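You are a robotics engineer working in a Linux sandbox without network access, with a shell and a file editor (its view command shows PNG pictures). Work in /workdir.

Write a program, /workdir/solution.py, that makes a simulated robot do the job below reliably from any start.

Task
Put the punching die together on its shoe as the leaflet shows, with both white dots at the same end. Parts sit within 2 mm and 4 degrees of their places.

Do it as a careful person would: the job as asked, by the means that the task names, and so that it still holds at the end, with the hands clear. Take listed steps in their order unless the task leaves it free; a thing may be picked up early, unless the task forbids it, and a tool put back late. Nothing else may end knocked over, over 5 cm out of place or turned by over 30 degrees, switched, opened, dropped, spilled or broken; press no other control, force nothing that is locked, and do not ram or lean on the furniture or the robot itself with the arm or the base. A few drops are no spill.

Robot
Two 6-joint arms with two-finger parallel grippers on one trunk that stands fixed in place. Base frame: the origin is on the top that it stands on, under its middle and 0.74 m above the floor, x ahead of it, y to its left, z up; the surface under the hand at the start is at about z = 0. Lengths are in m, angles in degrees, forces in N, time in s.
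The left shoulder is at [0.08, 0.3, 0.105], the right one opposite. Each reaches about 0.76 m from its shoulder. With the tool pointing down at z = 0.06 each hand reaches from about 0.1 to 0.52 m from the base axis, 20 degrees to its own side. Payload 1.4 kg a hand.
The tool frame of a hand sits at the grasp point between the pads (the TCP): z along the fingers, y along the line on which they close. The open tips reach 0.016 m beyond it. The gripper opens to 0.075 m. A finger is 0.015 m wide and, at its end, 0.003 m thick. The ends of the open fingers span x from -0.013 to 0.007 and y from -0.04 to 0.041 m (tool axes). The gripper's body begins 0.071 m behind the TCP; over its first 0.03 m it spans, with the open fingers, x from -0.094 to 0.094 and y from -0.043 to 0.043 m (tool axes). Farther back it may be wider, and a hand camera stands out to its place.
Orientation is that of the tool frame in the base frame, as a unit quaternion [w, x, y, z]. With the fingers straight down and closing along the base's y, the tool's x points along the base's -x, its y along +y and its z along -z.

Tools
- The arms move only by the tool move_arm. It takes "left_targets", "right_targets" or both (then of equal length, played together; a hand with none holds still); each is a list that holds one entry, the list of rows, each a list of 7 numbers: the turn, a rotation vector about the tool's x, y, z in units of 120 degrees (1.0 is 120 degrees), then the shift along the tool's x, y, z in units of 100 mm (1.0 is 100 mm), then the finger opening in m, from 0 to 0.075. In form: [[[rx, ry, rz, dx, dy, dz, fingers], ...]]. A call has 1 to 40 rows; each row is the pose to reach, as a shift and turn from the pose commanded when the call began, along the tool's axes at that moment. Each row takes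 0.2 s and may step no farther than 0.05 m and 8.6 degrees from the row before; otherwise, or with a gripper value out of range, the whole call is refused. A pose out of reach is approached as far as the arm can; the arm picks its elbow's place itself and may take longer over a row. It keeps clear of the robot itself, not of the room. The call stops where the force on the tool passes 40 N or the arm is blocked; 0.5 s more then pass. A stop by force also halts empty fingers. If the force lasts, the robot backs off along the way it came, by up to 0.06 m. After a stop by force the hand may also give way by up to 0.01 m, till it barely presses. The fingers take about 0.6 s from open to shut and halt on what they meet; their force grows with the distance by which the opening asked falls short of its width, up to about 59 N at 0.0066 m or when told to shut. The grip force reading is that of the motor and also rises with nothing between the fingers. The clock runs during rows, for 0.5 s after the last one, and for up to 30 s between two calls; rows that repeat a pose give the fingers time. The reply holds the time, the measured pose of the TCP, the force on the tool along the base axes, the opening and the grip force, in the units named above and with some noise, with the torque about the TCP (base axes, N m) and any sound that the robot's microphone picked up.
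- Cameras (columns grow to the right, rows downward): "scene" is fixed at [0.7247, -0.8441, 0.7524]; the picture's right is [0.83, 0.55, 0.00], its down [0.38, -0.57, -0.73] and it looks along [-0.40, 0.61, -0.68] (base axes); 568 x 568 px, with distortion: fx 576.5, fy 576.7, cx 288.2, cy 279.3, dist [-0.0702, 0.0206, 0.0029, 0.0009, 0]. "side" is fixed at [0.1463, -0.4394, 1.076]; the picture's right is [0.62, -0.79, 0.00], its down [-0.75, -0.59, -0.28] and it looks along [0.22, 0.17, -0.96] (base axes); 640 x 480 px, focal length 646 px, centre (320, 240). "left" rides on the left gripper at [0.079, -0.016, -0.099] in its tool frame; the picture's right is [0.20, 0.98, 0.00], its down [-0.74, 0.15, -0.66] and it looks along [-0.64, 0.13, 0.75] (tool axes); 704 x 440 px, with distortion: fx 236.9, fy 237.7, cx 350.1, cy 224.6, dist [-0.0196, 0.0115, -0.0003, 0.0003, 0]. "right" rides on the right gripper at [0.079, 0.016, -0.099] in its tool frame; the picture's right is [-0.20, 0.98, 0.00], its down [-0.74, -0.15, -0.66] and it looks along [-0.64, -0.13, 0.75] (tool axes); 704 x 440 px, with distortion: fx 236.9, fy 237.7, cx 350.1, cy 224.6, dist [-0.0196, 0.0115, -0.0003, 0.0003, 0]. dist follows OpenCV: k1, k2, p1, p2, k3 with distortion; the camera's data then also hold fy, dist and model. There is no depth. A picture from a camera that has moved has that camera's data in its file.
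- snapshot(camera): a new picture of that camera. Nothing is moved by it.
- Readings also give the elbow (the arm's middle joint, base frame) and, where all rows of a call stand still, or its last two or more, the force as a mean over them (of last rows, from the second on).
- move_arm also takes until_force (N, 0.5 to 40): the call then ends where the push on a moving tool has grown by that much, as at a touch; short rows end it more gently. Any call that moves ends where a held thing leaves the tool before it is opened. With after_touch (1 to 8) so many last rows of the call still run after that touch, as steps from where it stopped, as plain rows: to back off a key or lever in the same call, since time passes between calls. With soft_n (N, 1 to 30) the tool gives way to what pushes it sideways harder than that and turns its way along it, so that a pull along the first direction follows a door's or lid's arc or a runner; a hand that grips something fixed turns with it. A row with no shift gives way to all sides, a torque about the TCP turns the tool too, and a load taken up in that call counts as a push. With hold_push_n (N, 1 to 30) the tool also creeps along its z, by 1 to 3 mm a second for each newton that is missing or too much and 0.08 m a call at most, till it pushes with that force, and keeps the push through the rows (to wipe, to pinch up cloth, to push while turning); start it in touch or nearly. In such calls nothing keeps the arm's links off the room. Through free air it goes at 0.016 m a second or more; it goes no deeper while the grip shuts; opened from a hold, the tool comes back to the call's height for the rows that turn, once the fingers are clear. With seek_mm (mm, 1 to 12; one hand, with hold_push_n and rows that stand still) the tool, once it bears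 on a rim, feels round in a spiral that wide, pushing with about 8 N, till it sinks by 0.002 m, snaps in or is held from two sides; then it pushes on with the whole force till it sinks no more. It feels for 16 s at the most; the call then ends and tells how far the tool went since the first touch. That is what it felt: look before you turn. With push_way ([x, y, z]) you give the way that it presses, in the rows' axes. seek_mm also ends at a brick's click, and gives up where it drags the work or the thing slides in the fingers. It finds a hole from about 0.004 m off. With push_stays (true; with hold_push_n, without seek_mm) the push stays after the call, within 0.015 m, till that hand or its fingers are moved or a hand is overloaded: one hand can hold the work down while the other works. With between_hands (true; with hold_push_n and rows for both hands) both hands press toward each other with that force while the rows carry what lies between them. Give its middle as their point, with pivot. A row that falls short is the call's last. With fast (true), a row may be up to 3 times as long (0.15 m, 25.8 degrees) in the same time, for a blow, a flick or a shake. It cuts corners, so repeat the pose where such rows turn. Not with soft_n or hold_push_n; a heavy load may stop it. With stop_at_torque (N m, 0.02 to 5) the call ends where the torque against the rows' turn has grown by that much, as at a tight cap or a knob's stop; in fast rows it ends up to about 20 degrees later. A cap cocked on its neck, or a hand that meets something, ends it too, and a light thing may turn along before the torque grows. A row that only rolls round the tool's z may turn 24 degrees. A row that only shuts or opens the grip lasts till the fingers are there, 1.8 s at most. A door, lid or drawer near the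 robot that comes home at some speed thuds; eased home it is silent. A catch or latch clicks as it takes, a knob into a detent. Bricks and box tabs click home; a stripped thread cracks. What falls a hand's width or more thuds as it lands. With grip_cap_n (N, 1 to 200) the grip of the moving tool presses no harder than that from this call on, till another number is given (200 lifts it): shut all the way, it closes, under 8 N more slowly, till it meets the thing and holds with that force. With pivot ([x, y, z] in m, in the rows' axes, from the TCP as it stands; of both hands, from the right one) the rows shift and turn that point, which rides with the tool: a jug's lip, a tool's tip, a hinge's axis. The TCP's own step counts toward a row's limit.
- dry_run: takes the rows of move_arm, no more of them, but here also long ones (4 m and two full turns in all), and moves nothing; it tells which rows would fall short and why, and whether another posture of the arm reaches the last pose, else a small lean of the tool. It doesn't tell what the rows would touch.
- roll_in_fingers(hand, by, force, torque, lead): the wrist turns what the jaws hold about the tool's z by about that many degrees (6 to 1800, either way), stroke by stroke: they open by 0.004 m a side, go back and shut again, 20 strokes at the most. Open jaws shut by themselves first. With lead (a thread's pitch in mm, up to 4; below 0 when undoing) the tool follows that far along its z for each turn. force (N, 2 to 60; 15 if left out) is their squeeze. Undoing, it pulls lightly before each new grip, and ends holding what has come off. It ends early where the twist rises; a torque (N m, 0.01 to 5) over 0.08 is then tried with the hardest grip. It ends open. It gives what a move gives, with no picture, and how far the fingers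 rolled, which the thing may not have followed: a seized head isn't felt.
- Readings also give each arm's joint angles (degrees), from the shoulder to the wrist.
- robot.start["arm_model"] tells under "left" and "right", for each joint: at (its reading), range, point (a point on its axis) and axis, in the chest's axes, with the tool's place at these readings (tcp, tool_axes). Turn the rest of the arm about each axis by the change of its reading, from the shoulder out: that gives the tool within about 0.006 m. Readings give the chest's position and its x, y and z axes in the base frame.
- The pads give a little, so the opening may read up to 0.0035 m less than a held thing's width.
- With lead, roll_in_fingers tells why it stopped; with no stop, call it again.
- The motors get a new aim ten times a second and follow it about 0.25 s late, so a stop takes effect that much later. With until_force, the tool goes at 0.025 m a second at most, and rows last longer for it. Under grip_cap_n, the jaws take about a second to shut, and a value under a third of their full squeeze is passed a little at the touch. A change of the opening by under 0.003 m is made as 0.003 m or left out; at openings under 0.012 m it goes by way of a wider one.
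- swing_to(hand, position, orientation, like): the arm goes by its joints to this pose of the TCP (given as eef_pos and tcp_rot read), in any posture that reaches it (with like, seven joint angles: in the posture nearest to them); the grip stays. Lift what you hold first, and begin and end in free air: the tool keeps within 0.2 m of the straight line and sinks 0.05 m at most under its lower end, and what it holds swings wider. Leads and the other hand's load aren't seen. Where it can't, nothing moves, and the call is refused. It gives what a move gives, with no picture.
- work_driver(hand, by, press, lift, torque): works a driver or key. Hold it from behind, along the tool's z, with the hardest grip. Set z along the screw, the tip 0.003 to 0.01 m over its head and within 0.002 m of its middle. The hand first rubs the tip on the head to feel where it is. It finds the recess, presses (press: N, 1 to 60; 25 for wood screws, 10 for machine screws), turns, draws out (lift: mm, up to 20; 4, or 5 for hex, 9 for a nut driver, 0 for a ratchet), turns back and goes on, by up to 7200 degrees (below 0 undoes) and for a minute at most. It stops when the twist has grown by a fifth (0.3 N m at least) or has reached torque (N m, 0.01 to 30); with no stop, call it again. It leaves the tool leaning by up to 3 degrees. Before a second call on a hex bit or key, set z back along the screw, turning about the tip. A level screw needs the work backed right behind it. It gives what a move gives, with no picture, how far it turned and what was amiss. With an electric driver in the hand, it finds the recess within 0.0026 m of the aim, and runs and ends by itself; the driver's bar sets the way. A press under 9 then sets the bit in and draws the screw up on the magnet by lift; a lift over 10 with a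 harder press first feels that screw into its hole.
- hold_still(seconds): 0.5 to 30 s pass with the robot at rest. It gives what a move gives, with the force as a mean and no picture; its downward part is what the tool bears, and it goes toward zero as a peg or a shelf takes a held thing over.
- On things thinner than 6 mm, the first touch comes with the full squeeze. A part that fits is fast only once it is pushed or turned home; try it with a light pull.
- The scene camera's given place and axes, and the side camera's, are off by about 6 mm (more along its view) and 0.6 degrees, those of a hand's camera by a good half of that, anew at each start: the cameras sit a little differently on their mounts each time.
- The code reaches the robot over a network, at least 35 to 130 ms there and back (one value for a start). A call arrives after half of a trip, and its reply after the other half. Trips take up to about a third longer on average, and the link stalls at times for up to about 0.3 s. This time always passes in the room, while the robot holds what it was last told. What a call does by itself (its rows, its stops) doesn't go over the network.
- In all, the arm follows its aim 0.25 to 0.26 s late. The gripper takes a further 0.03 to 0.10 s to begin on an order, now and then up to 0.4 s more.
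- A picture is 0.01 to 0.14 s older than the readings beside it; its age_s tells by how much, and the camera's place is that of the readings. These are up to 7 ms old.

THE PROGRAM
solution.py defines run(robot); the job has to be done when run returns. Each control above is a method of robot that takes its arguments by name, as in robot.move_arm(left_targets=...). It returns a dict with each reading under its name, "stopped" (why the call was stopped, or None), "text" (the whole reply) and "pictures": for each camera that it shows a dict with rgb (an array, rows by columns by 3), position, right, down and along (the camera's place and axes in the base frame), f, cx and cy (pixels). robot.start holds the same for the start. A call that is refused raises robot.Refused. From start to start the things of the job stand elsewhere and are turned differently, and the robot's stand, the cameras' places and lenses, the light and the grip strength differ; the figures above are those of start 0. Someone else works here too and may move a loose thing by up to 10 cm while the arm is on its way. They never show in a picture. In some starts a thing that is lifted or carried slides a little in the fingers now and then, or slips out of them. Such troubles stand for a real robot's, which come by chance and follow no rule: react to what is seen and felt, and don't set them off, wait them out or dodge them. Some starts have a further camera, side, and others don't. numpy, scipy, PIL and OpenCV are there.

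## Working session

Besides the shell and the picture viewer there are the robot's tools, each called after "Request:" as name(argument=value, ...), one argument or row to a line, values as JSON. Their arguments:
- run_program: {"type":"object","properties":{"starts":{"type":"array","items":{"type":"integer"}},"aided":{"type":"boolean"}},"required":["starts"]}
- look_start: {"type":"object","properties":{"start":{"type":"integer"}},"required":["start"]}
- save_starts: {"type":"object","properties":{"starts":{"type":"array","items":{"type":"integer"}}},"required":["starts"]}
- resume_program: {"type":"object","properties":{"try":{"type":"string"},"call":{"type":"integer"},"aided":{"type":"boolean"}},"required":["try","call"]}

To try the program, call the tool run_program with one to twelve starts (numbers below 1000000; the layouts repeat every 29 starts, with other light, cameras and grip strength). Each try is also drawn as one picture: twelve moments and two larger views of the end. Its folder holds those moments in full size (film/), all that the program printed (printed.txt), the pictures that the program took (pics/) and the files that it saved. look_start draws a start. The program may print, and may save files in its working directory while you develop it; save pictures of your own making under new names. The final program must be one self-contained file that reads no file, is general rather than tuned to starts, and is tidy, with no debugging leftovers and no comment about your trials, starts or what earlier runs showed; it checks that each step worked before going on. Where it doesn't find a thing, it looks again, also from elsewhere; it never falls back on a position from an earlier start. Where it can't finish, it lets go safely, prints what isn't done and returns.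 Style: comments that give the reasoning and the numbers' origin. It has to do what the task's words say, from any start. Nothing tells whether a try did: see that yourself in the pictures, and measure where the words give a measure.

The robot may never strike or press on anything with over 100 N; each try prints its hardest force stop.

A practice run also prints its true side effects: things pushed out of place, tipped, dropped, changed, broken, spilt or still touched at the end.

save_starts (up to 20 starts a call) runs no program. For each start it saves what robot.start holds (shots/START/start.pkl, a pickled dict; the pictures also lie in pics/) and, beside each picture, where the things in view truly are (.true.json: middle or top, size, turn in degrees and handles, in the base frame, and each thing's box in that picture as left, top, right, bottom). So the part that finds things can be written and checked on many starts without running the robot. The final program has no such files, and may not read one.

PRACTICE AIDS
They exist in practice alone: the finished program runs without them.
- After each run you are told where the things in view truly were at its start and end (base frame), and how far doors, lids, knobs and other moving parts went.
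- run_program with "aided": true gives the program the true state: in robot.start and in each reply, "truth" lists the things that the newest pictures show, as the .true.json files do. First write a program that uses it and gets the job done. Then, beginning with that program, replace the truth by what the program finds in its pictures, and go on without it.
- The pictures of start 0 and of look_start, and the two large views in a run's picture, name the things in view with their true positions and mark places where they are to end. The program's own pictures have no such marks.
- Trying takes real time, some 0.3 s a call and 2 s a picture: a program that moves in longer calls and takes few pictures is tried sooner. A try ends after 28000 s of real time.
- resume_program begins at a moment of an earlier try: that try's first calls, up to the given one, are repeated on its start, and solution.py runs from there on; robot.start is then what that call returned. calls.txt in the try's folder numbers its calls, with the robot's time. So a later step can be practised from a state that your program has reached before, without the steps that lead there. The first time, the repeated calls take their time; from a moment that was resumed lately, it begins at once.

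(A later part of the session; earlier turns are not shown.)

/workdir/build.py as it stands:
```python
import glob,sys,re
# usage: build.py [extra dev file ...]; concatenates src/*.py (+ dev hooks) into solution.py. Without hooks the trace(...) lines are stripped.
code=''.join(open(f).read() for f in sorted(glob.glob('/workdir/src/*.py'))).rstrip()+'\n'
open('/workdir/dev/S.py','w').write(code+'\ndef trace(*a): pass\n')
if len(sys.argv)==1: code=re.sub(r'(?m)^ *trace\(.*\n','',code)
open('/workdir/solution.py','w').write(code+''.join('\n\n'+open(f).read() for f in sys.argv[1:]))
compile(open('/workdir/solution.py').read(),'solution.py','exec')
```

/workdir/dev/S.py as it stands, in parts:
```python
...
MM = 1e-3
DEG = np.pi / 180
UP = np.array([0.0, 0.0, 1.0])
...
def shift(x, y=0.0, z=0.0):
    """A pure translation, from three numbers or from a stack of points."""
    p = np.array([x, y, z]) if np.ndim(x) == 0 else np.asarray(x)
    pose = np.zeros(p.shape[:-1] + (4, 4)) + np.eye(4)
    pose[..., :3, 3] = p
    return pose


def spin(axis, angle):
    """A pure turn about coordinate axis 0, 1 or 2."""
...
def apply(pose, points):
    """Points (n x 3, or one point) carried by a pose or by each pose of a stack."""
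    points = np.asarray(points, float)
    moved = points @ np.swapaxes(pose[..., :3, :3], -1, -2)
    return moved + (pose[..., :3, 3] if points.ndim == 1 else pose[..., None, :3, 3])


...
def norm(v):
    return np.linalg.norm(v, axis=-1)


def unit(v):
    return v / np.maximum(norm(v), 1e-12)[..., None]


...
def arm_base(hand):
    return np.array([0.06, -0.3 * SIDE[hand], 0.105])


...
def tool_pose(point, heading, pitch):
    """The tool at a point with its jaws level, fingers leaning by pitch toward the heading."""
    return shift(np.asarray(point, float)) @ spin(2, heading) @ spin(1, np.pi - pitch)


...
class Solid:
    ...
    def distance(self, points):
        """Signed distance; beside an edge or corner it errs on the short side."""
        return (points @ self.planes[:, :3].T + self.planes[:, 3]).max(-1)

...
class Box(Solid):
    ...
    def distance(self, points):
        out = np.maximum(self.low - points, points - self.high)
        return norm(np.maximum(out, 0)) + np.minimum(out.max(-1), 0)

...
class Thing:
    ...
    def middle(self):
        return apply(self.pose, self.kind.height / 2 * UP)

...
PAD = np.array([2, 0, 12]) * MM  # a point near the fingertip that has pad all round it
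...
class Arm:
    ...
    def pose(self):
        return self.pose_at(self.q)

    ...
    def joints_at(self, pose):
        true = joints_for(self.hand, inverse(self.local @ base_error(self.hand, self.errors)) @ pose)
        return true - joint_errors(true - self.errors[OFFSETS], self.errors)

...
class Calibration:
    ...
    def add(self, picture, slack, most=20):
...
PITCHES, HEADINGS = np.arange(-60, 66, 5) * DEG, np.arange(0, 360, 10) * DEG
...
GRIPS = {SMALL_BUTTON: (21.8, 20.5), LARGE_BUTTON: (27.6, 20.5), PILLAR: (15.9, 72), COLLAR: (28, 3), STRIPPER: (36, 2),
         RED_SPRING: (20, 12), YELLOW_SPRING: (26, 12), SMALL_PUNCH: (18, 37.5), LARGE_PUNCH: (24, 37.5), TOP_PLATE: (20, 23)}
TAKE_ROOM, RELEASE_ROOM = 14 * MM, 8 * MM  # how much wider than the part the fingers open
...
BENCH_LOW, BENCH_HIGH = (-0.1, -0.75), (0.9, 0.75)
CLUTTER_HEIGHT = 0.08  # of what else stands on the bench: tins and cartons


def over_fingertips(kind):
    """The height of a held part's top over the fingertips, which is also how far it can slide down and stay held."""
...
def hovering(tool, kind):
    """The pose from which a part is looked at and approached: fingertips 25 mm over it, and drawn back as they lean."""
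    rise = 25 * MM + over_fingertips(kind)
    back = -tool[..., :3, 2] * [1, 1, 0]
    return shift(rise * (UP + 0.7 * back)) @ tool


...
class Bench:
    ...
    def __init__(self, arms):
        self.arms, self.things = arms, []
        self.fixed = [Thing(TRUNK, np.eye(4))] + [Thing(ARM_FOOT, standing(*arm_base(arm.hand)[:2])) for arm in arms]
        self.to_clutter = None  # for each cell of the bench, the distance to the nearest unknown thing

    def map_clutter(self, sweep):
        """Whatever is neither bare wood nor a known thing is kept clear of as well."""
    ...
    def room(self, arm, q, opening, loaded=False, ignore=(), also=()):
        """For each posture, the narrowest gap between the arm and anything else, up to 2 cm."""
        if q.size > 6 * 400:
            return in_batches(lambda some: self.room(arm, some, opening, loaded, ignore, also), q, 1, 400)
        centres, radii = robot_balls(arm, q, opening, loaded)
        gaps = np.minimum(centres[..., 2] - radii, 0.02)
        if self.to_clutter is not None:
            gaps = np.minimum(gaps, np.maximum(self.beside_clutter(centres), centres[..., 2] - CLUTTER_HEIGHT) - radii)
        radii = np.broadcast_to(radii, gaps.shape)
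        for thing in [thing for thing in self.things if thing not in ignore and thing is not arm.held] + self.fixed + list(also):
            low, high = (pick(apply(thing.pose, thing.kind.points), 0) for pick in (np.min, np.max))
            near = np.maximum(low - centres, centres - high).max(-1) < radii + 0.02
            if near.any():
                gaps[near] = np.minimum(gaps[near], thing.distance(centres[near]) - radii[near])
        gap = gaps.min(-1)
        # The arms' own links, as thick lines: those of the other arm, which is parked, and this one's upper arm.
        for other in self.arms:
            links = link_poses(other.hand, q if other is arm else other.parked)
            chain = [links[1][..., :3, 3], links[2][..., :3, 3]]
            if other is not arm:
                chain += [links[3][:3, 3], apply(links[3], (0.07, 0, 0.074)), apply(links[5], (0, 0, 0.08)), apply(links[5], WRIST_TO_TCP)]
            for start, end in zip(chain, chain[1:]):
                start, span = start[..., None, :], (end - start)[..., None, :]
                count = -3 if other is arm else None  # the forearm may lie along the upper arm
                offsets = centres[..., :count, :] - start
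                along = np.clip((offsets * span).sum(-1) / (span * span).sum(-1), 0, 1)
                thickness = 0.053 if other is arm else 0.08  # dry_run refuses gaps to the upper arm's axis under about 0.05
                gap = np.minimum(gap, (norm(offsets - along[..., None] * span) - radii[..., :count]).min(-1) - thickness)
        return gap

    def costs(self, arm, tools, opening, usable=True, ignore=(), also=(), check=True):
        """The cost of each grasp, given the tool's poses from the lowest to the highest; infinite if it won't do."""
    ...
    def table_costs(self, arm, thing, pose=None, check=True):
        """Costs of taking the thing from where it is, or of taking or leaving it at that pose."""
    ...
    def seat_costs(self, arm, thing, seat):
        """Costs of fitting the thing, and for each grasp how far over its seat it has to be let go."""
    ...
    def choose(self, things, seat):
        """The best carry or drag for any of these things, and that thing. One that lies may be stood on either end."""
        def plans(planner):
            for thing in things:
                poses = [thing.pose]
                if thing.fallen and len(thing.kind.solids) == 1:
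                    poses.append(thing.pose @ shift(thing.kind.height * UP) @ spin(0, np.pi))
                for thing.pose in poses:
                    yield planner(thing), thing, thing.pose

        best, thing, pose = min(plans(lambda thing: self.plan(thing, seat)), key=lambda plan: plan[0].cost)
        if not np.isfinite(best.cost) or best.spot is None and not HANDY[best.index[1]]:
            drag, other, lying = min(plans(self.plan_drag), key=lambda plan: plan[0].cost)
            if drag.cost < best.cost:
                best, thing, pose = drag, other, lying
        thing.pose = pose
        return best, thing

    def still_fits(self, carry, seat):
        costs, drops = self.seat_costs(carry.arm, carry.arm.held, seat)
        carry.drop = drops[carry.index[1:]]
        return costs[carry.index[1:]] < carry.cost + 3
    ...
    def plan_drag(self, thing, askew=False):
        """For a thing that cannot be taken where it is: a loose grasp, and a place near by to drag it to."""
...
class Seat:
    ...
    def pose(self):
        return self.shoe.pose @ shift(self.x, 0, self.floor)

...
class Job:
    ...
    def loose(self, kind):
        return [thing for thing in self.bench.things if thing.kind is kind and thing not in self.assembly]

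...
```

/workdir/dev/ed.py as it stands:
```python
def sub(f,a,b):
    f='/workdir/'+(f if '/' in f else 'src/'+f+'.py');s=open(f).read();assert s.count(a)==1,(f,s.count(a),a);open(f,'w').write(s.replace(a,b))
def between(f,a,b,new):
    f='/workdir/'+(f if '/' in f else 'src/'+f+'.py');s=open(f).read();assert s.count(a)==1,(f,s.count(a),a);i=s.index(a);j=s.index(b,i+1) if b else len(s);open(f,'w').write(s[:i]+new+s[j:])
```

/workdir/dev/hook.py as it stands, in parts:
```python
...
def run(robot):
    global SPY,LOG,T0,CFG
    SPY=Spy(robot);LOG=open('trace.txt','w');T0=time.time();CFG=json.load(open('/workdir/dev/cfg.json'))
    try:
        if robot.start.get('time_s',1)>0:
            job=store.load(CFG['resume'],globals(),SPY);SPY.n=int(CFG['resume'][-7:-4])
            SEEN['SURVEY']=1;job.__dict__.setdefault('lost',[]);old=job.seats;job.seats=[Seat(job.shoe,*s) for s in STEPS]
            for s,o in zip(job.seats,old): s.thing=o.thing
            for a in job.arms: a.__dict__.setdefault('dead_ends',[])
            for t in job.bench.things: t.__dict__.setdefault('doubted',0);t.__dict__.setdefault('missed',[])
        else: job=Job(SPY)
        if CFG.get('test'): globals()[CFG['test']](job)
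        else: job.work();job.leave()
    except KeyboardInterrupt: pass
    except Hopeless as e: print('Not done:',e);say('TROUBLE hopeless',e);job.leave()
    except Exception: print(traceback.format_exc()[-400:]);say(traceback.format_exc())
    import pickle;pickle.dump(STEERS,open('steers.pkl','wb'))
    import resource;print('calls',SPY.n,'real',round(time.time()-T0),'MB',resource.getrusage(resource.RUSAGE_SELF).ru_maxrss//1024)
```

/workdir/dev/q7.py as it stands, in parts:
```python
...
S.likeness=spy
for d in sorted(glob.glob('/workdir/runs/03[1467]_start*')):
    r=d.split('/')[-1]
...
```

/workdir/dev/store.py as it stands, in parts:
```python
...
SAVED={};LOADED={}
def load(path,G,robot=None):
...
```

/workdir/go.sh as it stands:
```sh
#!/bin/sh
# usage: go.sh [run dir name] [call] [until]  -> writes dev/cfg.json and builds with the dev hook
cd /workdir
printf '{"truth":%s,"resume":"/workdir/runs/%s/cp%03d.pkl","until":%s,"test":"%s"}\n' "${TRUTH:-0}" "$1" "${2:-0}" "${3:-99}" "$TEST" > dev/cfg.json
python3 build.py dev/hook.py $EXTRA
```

```bash
cd /workdir/dev && cat > x2.py <<'E'
from ed import *
sub('70_plan','''        self.to_clutter = None  # for each cell of the bench, the distance to the nearest unknown thing
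''','''        self.to_clutter = None  # for each cell of the bench, the distance to the nearest unknown thing
        self.round_upper_arm = AMPLE_ROUND_ARM
''')
sub('70_plan','''thickness = 0.053 if other is arm else 0.08  # dry_run refuses gaps to the upper arm's axis under about 0.05''',
'''thickness = self.round_upper_arm if other is arm else 0.08''')
sub('70_plan','''CLUTTER_HEIGHT = 0.08  # of what else stands on the bench: tins and cartons
''','''CLUTTER_HEIGHT = 0.08  # of what else stands on the bench: tins and cartons
# The gripper's distance from its own upper arm's axis. By dry_run the robot always allows the first and mostly the second.
AMPLE_ROUND_ARM, LEAST_ROUND_ARM = 0.053, 0.044
''')
sub('70_plan','''        thing.pose = pose
        return best, thing
''','''        thing.pose = pose
        if not np.isfinite(best.cost) and self.round_upper_arm > LEAST_ROUND_ARM:  # it may stand close to an arm's foot
            self.round_upper_arm = LEAST_ROUND_ARM
            return self.choose(things, seat)
        return best, thing
''')
sub('dev/hook.py',"            for a in job.arms: a.__dict__","            job.bench.__dict__.setdefault('round_upper_arm',AMPLE_ROUND_ARM)\n            for a in job.arms: a.__dict__")
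E
python3 x2.py; cd ..; ./go.sh none 0; cd dev; cat > q8.py <<'E'
import sys,time
import S,store
from S import *
job=store.load('/workdir/runs/034_start422/cp329.pkl',vars(S))
for a in job.arms: a.dead_ends=[]
seat=next(s for s in job.seats if not s.thing)
th=job.loose(seat.kind)[0];b=job.bench;p0=th.pose.copy()
b.round_upper_arm=LEAST_ROUND_ARM;arm=job.arms[1]
for dy in (-6,0,6):
    out=[]
    for dx in (0,-3,-6,-9,-12,-15):
        th.pose=shift(dx*MM,dy*MM,0)@p0
        c=b.table_costs(arm,th);i=np.unravel_index(c.argmin(),c.shape)
        out.append((dx,round(float(c.min()),1),round(PITCHES[i[0]]/DEG),round(HEADINGS[i[1]]/DEG),int(np.isfinite(c).sum())))
    print(dy,out)
E
python3 q8.py
cat > q11.py <<'E'
import sys,glob,re,S,store
from S import *
for d in sorted(glob.glob('/workdir/runs/03[1467]_start*'))[int(sys.argv[1])::2]:
    seen=set()
    for f in sorted(glob.glob(d+'/cp*.pkl')):
        job=store.load(f,vars(S));store.LOADED.clear();store.SAVED.clear()
        for a in job.arms: a.dead_ends=[]
        b=job.bench;b.round_upper_arm=AMPLE_ROUND_ARM
        seat=next(s for s in job.seats if not s.thing);k=job.seats.index(seat)
        if k in seen or any(a.held for a in job.arms): continue
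        seen.add(k);things=job.loose(seat.kind)
        for t in things: t.__dict__.setdefault('missed',[])
        def best(dx,dy):
            out=[]
            for t in things:
                p=t.pose;t.pose=shift(dx*MM,dy*MM,0)@p
                c=[b.table_costs(a,t) for a in job.arms];out.append((min(x.min() for x in c),sum(int(np.isfinite(x).sum()) for x in c)));t.pose=p
            return min(out)
        c,n=best(0,0)
        fit=min(b.seat_costs(a,things[0],seat)[0].min() for a in job.arms)
        if n<25 or fit>6:
            print(d[-3:],'L',int(d[-3:])%29,f[-7:-4],seat.kind.name,np.round(things[0].middle[:2]/MM),'take',round(float(c),1),n,'fit',round(float(fit),1),[round(float(best(*s)[0]),1) for s in ((6,0),(-6,0),(0,6),(0,-6))],flush=True)
E
(timeout 550 python3 q11.py 0 > /tmp/a0 2>&1 & timeout 550 python3 q11.py 1 > /tmp/a1 2>&1; wait); cat /tmp/a0 /tmp/a1 | sort | cut -c1-160
```

```text
-6 [(0, 1.3, -20, 30, 26), (-3, 1.8, -25, 30, 19), (-6, 2.4, -30, 30, 16), (-9, 3.5, -30, 30, 11), (-12, 4.8, -35, 30, 6), (-15, inf, -60, 0, 0)]
0 [(0, 1.2, -15, 30, 25), (-3, 2.3, -20, 30, 20), (-6, 3.1, -20, 30, 16), (-9, 4.6, -40, 40, 7), (-12, 5.9, -40, 40, 2), (-15, inf, -60, 0, 0)]
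6 [(0, 1.4, -20, 40, 24), (-3, 2.0, -25, 40, 18), (-6, 2.9, -30, 40, 12), (-9, 4.2, -30, 40, 7), (-12, 7.5, -50, 50, 1), (-15, inf, -60, 0, 0)]
406 L 0 217 stripper plate [356. -19.] take 0.2 23 fit 5.7 [0.1, 0.2, 0.1, 0.2]
408 L 2 223 stripper plate [198. 103.] take 0.0 21 fit 0.3 [0.0, 0.0, 0.0, 0.0]
408 L 2 366 top plate [ 738. -305.] take 3.6 14 fit 0.3 [3.7, 3.3, 3.6, 3.6]
409 L 3 223 stripper plate [192. 159.] take 0.0 20 fit 0.5 [0.1, 0.0, 0.1, 0.0]
410 L 4 220 stripper plate [240. 228.] take 0.0 11 fit 0.6 [0.0, 0.0, 0.0, 0.0]
411 L 5 239 stripper plate [636. 300.] take inf 0 fit 0.0 [inf, inf, inf, inf]
412 L 6 282 stripper plate [296. 197.] take 0.1 21 fit 0.2 [0.1, 0.1, 0.1, 0.1]
413 L 7 216 stripper plate [652. 303.] take inf 0 fit 0.4 [inf, inf, inf, inf]
414 L 8 224 stripper plate [433. 555.] take 0.5 23 fit 0.0 [0.5, 0.5, 0.5, 0.5]
415 L 9 358 stripper plate [323.  15.] take 0.2 23 fit 2.4 [0.1, 0.2, 0.1, 0.2]
416 L 10 355 large punch [145. 254.] take 0.6 22 fit 0.0 [0.3, 0.9, 0.7, 0.3]
417 L 11 104 large button [ 800. -263.] take inf 0 fit 0.2 [inf, inf, inf, inf]
418 L 12 231 stripper plate [198. 136.] take 0.0 20 fit 0.0 [0.0, 0.0, 0.0, 0.0]
419 L 13 215 stripper plate [698. 336.] take inf 0 fit 0.4 [inf, inf, inf, inf]
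420 L 14 215 stripper plate [679. 269.] take inf 0 fit 0.7 [inf, inf, inf, inf]
421 L 15 199 collar [ 709. -243.] take 2.2 9 fit 1.2 [2.3, 2.2, 2.2, 2.2]
422 L 16 329 large punch [134. 291.] take 5.2 2 fit 0.0 [2.6, inf, inf, 5.5]
426 L 20 242 stripper plate [ 309. -352.] take 0.0 13 fit 3.8 [0.0, 0.0, 0.0, 0.0]
427 L 21 245 collar [ 725. -205.] take inf 0 fit 1.2 [inf, inf, inf, inf]
428 L 22 210 collar [ 761. -297.] take inf 0 fit 1.2 [inf, inf, inf, inf]
428 L 22 253 stripper plate [204. 154.] take 0.1 18 fit 0.2 [0.1, 0.1, 0.1, 0.1]
429 L 23 432 top plate [ 743. -282.] take 3.6 12 fit 0.3 [3.7, 3.5, 3.6, 3.6]
430 L 24 044 small button [ 694. -519.] take 3.0 11 fit 0.2 [3.5, 2.9, 3.0, 3.1]
431 L 25 082 large button [ 767. -302.] take inf 0 fit 0.2 [inf, 6.7, inf, inf]
432 L 26 263 stripper plate [182. 206.] take 0.1 8 fit 0.3 [0.1, 0.1, 0.1, 0.1]
433 L 27 044 small button [ 707. -312.] take 2.2 18 fit 0.2 [2.3, 2.2, 2.2, 2.2]
433 L 27 263 stripper plate [246. 212.] take 0.0 7 fit 0.1 [0.0, 0.0, 0.0, 0.0]
433 L 27 325 yellow spring [ 726. -138.] take inf 0 fit 0.0 [inf, inf, inf, inf]
434 L 28 203 collar [ 689. -343.] take 1.6 22 fit 1.1 [1.7, 1.6, 1.6, 1.6]
434 L 28 247 stripper plate [148. 180.] take 0.3 17 fit 0.2 [0.3, 0.3, 0.3, 0.3]
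435 L 0 230 stripper plate [356. -18.] take 0.2 22 fit 5.7 [0.2, 0.2, 0.2, 0.2]
437 L 2 215 stripper plate [198. 103.] take 0.0 21 fit 0.3 [0.0, 0.0, 0.0, 0.0]
437 L 2 379 top plate [ 740. -305.] take 3.6 12 fit 0.3 [3.7, 3.5, 3.6, 3.6]
```

```bash
cd /workdir/dev; cat > q12.py <<'E'
import sys,glob,re,S,store,time
from S import *
L=[('417',104),('427',245),('428',210),('431',82),('433',325),('411',239),('413',216),('419',215),('420',215)]
for s,n in L[int(sys.argv[1])::2]:
    f=glob.glob('/workdir/runs/03[1467]_start%s/cp%03d.pkl'%(s,n))[0]
    job=store.load(f,vars(S))
    for a in job.arms: a.dead_ends=[]
    b=job.bench;seat=next(s for s in job.seats if not s.thing);t=job.loose(seat.kind)[0];t.__dict__.setdefault('missed',[])
    p=t.pose.copy();base=min((arm_base(a.hand) for a in job.arms),key=lambda x:norm(x-t.middle));u=unit((t.middle-base)*[1,1,0]);out=[]
    for d in (0,4,8,12,18):
        t.pose=shift(d*MM*u)@p;b.round_upper_arm=AMPLE_ROUND_ARM
        out.append(round(float(b.plan_drag(t).cost),1))
    print(s,seat.kind.name,'r',round(norm((apply(p,np.zeros(3))-base)[:2])/MM),out,flush=True)
E
(timeout 550 python3 q12.py 0 > /tmp/a0 2>&1 & timeout 550 python3 q12.py 1 > /tmp/a1 2>&1; wait); cat /tmp/a0 /tmp/a1 | sort | cut -c1-160; grep -h "PLAN.*drag" ../runs/*_start{11,40,127,301,330,359,388,417}/trace.txt 2>/dev/null | cut -c1-140
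```

```text
411 stripper plate r 576 [6.3, 6.4, 6.4, 6.6, 7.0]
413 stripper plate r 592 [6.2, 6.5, 6.5, 6.7, 6.9]
417 large button r 741 [17.3, inf, inf, inf, inf]
419 stripper plate r 639 [10.0, 10.6, 10.7, 9.8, 10.6]
420 stripper plate r 619 [10.4, 11.1, 13.3, inf, inf]
427 collar r 672 [8.5, 7.7, 7.3, 8.0, 8.0]
428 collar r 701 [7.9, 12.6, inf, inf, inf]
431 large button r 707 [4.6, 6.1, 6.4, 7.3, 9.0]
433 yellow spring r 685 [8.2, 8.4, 7.5, 7.5, 7.5]
44 PLAN relay drag large button [0.797 -0.262] right cost 6.6 pitch 62 roll 18 skew 0 [-80 -20] turn -20
50 PLAN relay drag large button [0.803 -0.263] right cost 8.1 pitch 66 roll 27 skew 0 [-100 0] turn 0
58 PLAN relay drag large button [0.797 -0.263] right cost 7.6 pitch 62 roll 18 skew 0 [-80 -20] turn -20
64 PLAN relay drag large button [0.801 -0.265] right cost 8.1 pitch 66 roll 27 skew 0 [-80 -20] turn 0
78 PLAN relay drag large button [0.794 -0.249] right cost 6.2 pitch 62 roll 18 skew 0 [-80 -40] turn -20
82 PLAN relay drag large button [0.798 -0.262] right cost 10.4 pitch 64 roll 27 skew 0 [-90 0] turn 0
98 PLAN relay drag large button [0.800 -0.249] right cost 10.7 pitch 64 roll 27 skew 0 [-90 -30] turn 0
81 PLAN relay drag large button [0.795 -0.260] right cost 10.3 pitch 62 roll 26 skew 0 [-90 0] turn 0
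104 PLAN relay drag large button [0.800 -0.263] right cost 17.3 pitch 62 roll 30 skew 0 [-90 0] turn 0
```

```bash
cd /workdir/dev && cat > q13.py <<'E'
import sys,glob,re,S,store,time
from S import *
np.set_printoptions(precision=1,suppress=True,linewidth=250)
for s,n in [('417',104),('428',210)]:
    job=store.load(glob.glob('/workdir/runs/03[1467]_start%s/cp%03d.pkl'%(s,n))[0],vars(S))
    for a in job.arms: a.dead_ends=[]
    b=job.bench;seat=next(s for s in job.seats if not s.thing);t=job.loose(seat.kind)[0];kind=t.kind;arm=job.arms[0]
    b.round_upper_arm=AMPLE_ROUND_ARM
    p=t.pose.copy();base=arm_base('right');u=unit((t.middle-base)*[1,1,0]);h0=np.arctan2(u[1],u[0])/DEG
    print(s,kind.name,round(h0),[(o.kind.name,round(float(o.distance(t.middle[None])[0])/MM)) for o in b.things+b.fixed if o is not t and o.distance(t.middle[None])[0]<.12])
    for d in (0,4,8,12,16):
        t.pose=shift(d*MM*u)@p
        heading,pitch,roll,beyond,under=np.array(list(itertools.product(h0+np.arange(-20,21,2.5),range(50,81,1),range(-60,61,5),(-6,-3,0,3),(1.5,3.5)))).T
        rise=kind.radius*np.tan(np.arcsin(abs(np.sin(roll*DEG))*np.sin(pitch*DEG)))
        pads=t.pose[:3,3]+spin(2,heading*DEG)[:,:3,0]*beyond[:,None]*MM+np.outer(kind.height-rise-under*MM,UP)
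        tools=tool_pose(pads,heading*DEG,pitch*DEG)@spin(2,roll*DEG)@shift(-PAD)
        op=(GRIPS[kind][0]+2)*MM+TAKE_ROOM
        c=b.costs(arm,[tools,hovering(tools,kind)],op);ok=np.isfinite(c)
        print(' d',d,[(int(x),int(ok[beyond==x].sum())) for x in (3,0,-3,-6)],end=' ')
        if ok.any():
            i=np.argmin(c+(3-beyond)*2);print('best',np.array([c[i],heading[i]-h0,pitch[i],roll[i],beyond[i],under[i]]),arm.joints_at(tools[i])/DEG,'pitches',pitch[ok].min(),pitch[ok].max(),'rolls',roll[ok].min(),roll[ok].max())
        else: print()
E
time python3 q13.py; grep -n "PLAN.*drag" -A16 ../runs/036_start417/trace.txt | grep -v KEY | cut -c1-150 | head -24
```

```text
417 large button 3 [('leaflet', 82), ('easel', 82)]
 d 0 [(3, 0), (0, 18), (-3, 53), (-6, 91)] best [  3.5 -10.   63.   35.    0.    1.5] [ 3.2 74.8 30.4 11.9 10.2 39.1] pitches 60.0 64.0 rolls 25.0 35.0
 d 4 [(3, 0), (0, 1), (-3, 19), (-6, 42)] best [ 2.4 -7.5 64.  35.  -3.   1.5] [ 2.6 73.9 33.   8.9  7.6 37.6] pitches 62.0 64.0 rolls 30.0 35.0
 d 8 [(3, 0), (0, 0), (-3, 5), (-6, 13)] best [  4.9 -10.   64.   35.   -3.    1.5] [ 3.3 77.  26.8 12.3 10.4 39. ] pitches 63.0 64.0 rolls 30.0 35.0
 d 12 [(3, 0), (0, 0), (-3, 0), (-6, 4)] best [  5.8 -10.   64.   35.   -6.    1.5] [ 3.3 78.1 24.5 13.4 10.4 39. ] pitches 64.0 64.0 rolls 35.0 35.0
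 d 16 [(3, 0), (0, 0), (-3, 0), (-6, 0)] 
428 collar 0 []
 d 0 [(3, 6), (0, 15), (-3, 37), (-6, 109)] best [ 4.1 -2.5 54.  10.   3.   1.5] [-0.3 74.  25.9 26.7  1.6  9.6] pitches 52.0 54.0 rolls -10.0 10.0
 d 4 [(3, 0), (0, 4), (-3, 9), (-6, 34)] best [ 6.  -2.5 54.  10.   0.   1.5] [-0.3 75.2 23.6 27.8  1.6  9.6] pitches 53.0 54.0 rolls 0.0 10.0
 d 8 [(3, 0), (0, 0), (-3, 0), (-6, 8)] best [ 2.9 -2.5 54.  10.  -6.   1.5] [-0.3 73.1 27.8 25.7  1.6  9.6] pitches 54.0 54.0 rolls 10.0 10.0
 d 12 [(3, 0), (0, 0), (-3, 0), (-6, 0)] 
 d 16 [(3, 0), (0, 0), (-3, 0), (-6, 0)] 
84:104 PLAN relay drag large button [0.800 -0.263] right cost 17.3 pitch 62 roll 30 skew 0 [-90 0] turn 0
85-105  travel right [3 64 43 11 8 38] err [0.6 0.5 0.0] bias [0.0 0.0 0.0 -0.1 -0.1 0.0]
86-106  look grain 153 links 0 own [0.00 0.00 0.00] [0.0 0.0 0.0]
87-106   fit loose large button sup 0.55 n 137 x [0.0 0.0 -0.0] [-0.6 -2.1 -1.4] 0.01 doubt [0.00 0.00 0.00] [1.03 0.53 0.34]
88-107  down  z41.1 rtz [-1.3 0.7 -1.0] turn [-0.0 0.1 -0.1] eq [0.1 -0.5 1.1 -0.5 0.2 0.1] Fz 2
89-108  glide z22.6 rtz [-1.7 -0.6 -3.5] turn [0.1 0.6 -0.0] eq [-0.1 -0.2 0.7 0.0 -0.1 0.1] Fz 1
90-109  push  z18.4 rtz [1.3 -0.7 3.9] turn [0.1 -0.5 -0.1] eq [-0.1 0.0 -0.5 -0.0 -0.0 0.1] Fz 1
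91-110  look grain 13 links 0 own [0.00 0.00 0.00] [0.0 0.0 0.0]
92-110   fit loose large button sup 0.69 n 119 x [-0.0 0.0 0.0] [-1.7 -0.1 -1.5] 0.04 doubt [0.00 0.00 0.00] [0.82 0.46 0.10]
93-111  push  z18.4 rtz [1.8 -0.4 1.6] turn [0.1 -0.8 -0.0] eq [-0.0 -0.2 0.7 -1.3 -0.0 0.1] Fz -2
94-112   note width 27.8 of 27.6
95-113  look grain 0 links 0 own [0.00 0.00 0.00] [0.0 0.0 0.0]
96-116  glide z53.9 rtz [1.3 -0.0 0.5] turn [0.0 -0.0 -0.0] eq [0.0 0.2 -0.5 0.2 0.0 0.0] Fz -2
97-117  travel right [-4 48 38 70 -8 -21] err [0.6 -0.1 1.3] bias [0.0 -0.0 0.1 -0.2 -0.1 -0.1]
98-119  look grain 822 links 191 own [-0.06 0.06 -0.14] [0.0 0.2 0.5]
99-120  travel right [12 49 37 71 11 21] err [-3.0 -0.6 -4.3] bias [0.0 0.1 -0.7 -0.1 -0.1 -0.0]
100-121  look grain 821 links 264 own [0.18 0.05 0.09] [0.7 0.1 0.2]
real	5m36.143s
user	11m2.946s
sys	0m0.514s
```

```bash
cd /workdir && wc -l src/* && grep -n "def " src/70_plan* 
```

```text
   158 src/10_basics.py
    90 src/20_solids.py
   115 src/30_parts.py
   271 src/40_arm.py
   240 src/50_pictures.py
   191 src/60_fit.py
   229 src/65_find.py
   493 src/70_plan.py
   763 src/80_job.py
  2550 total
39:def over_fingertips(kind):
44:def pinch(spot, tips, heading, pitch):
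50:def grasps(kind):
56:def loose_grasps(thing, askew):
86:def hovering(tool, kind):
93:def same_when_turned(kind, costs):
100:def across(only):
105:def posture_cost(q):
112:def pitch_cost():
117:def crowding(gap):
123:def surface_points(kind):
136:def robot_balls(arm, q, opening, loaded=False):
155:    def __init__(self, arms):
161:    def map_clutter(self, sweep):
178:    def beside_clutter(self, points):
182:    def room(self, arm, q, opening, loaded=False, ignore=(), also=()):
212:    def costs(self, arm, tools, opening, usable=True, ignore=(), also=(), check=True):
228:    def reach_costs(self, arm, thing, poses):
232:    def table_costs(self, arm, thing, pose=None, check=True):
244:    def seat_costs(self, arm, thing, seat):
259:    def best_carry(self, kind, taking, leaving):
267:    def gaps_round(self, thing, poses):
275:    def free_spots(self, thing):
284:    def fitting(self, thing, seat, taking=None):
291:    def plan(self, thing, seat):
324:    def choose(self, things, seat):
326:        def plans(planner):
345:    def still_fits(self, carry, seat):
350:    def spot_for(self, arm):
364:    def plan_drag(self, thing, askew=False):
381:    def best_drag(self, thing, pose, arm, tool, opening):
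402:    def way_to(self, arm, goal):
407:        def lifted(q, angle):
410:        def folded(q):
440:    def __init__(self, cost, arm, taken, left, index):
449:    def __init__(self, shoe, kind, x, floor, *entrances):
459:    def hover_for(kind):
464:    def pose(self):
467:    def has_entered(self, thing):
472:    def is_filled_by(self, thing):
```

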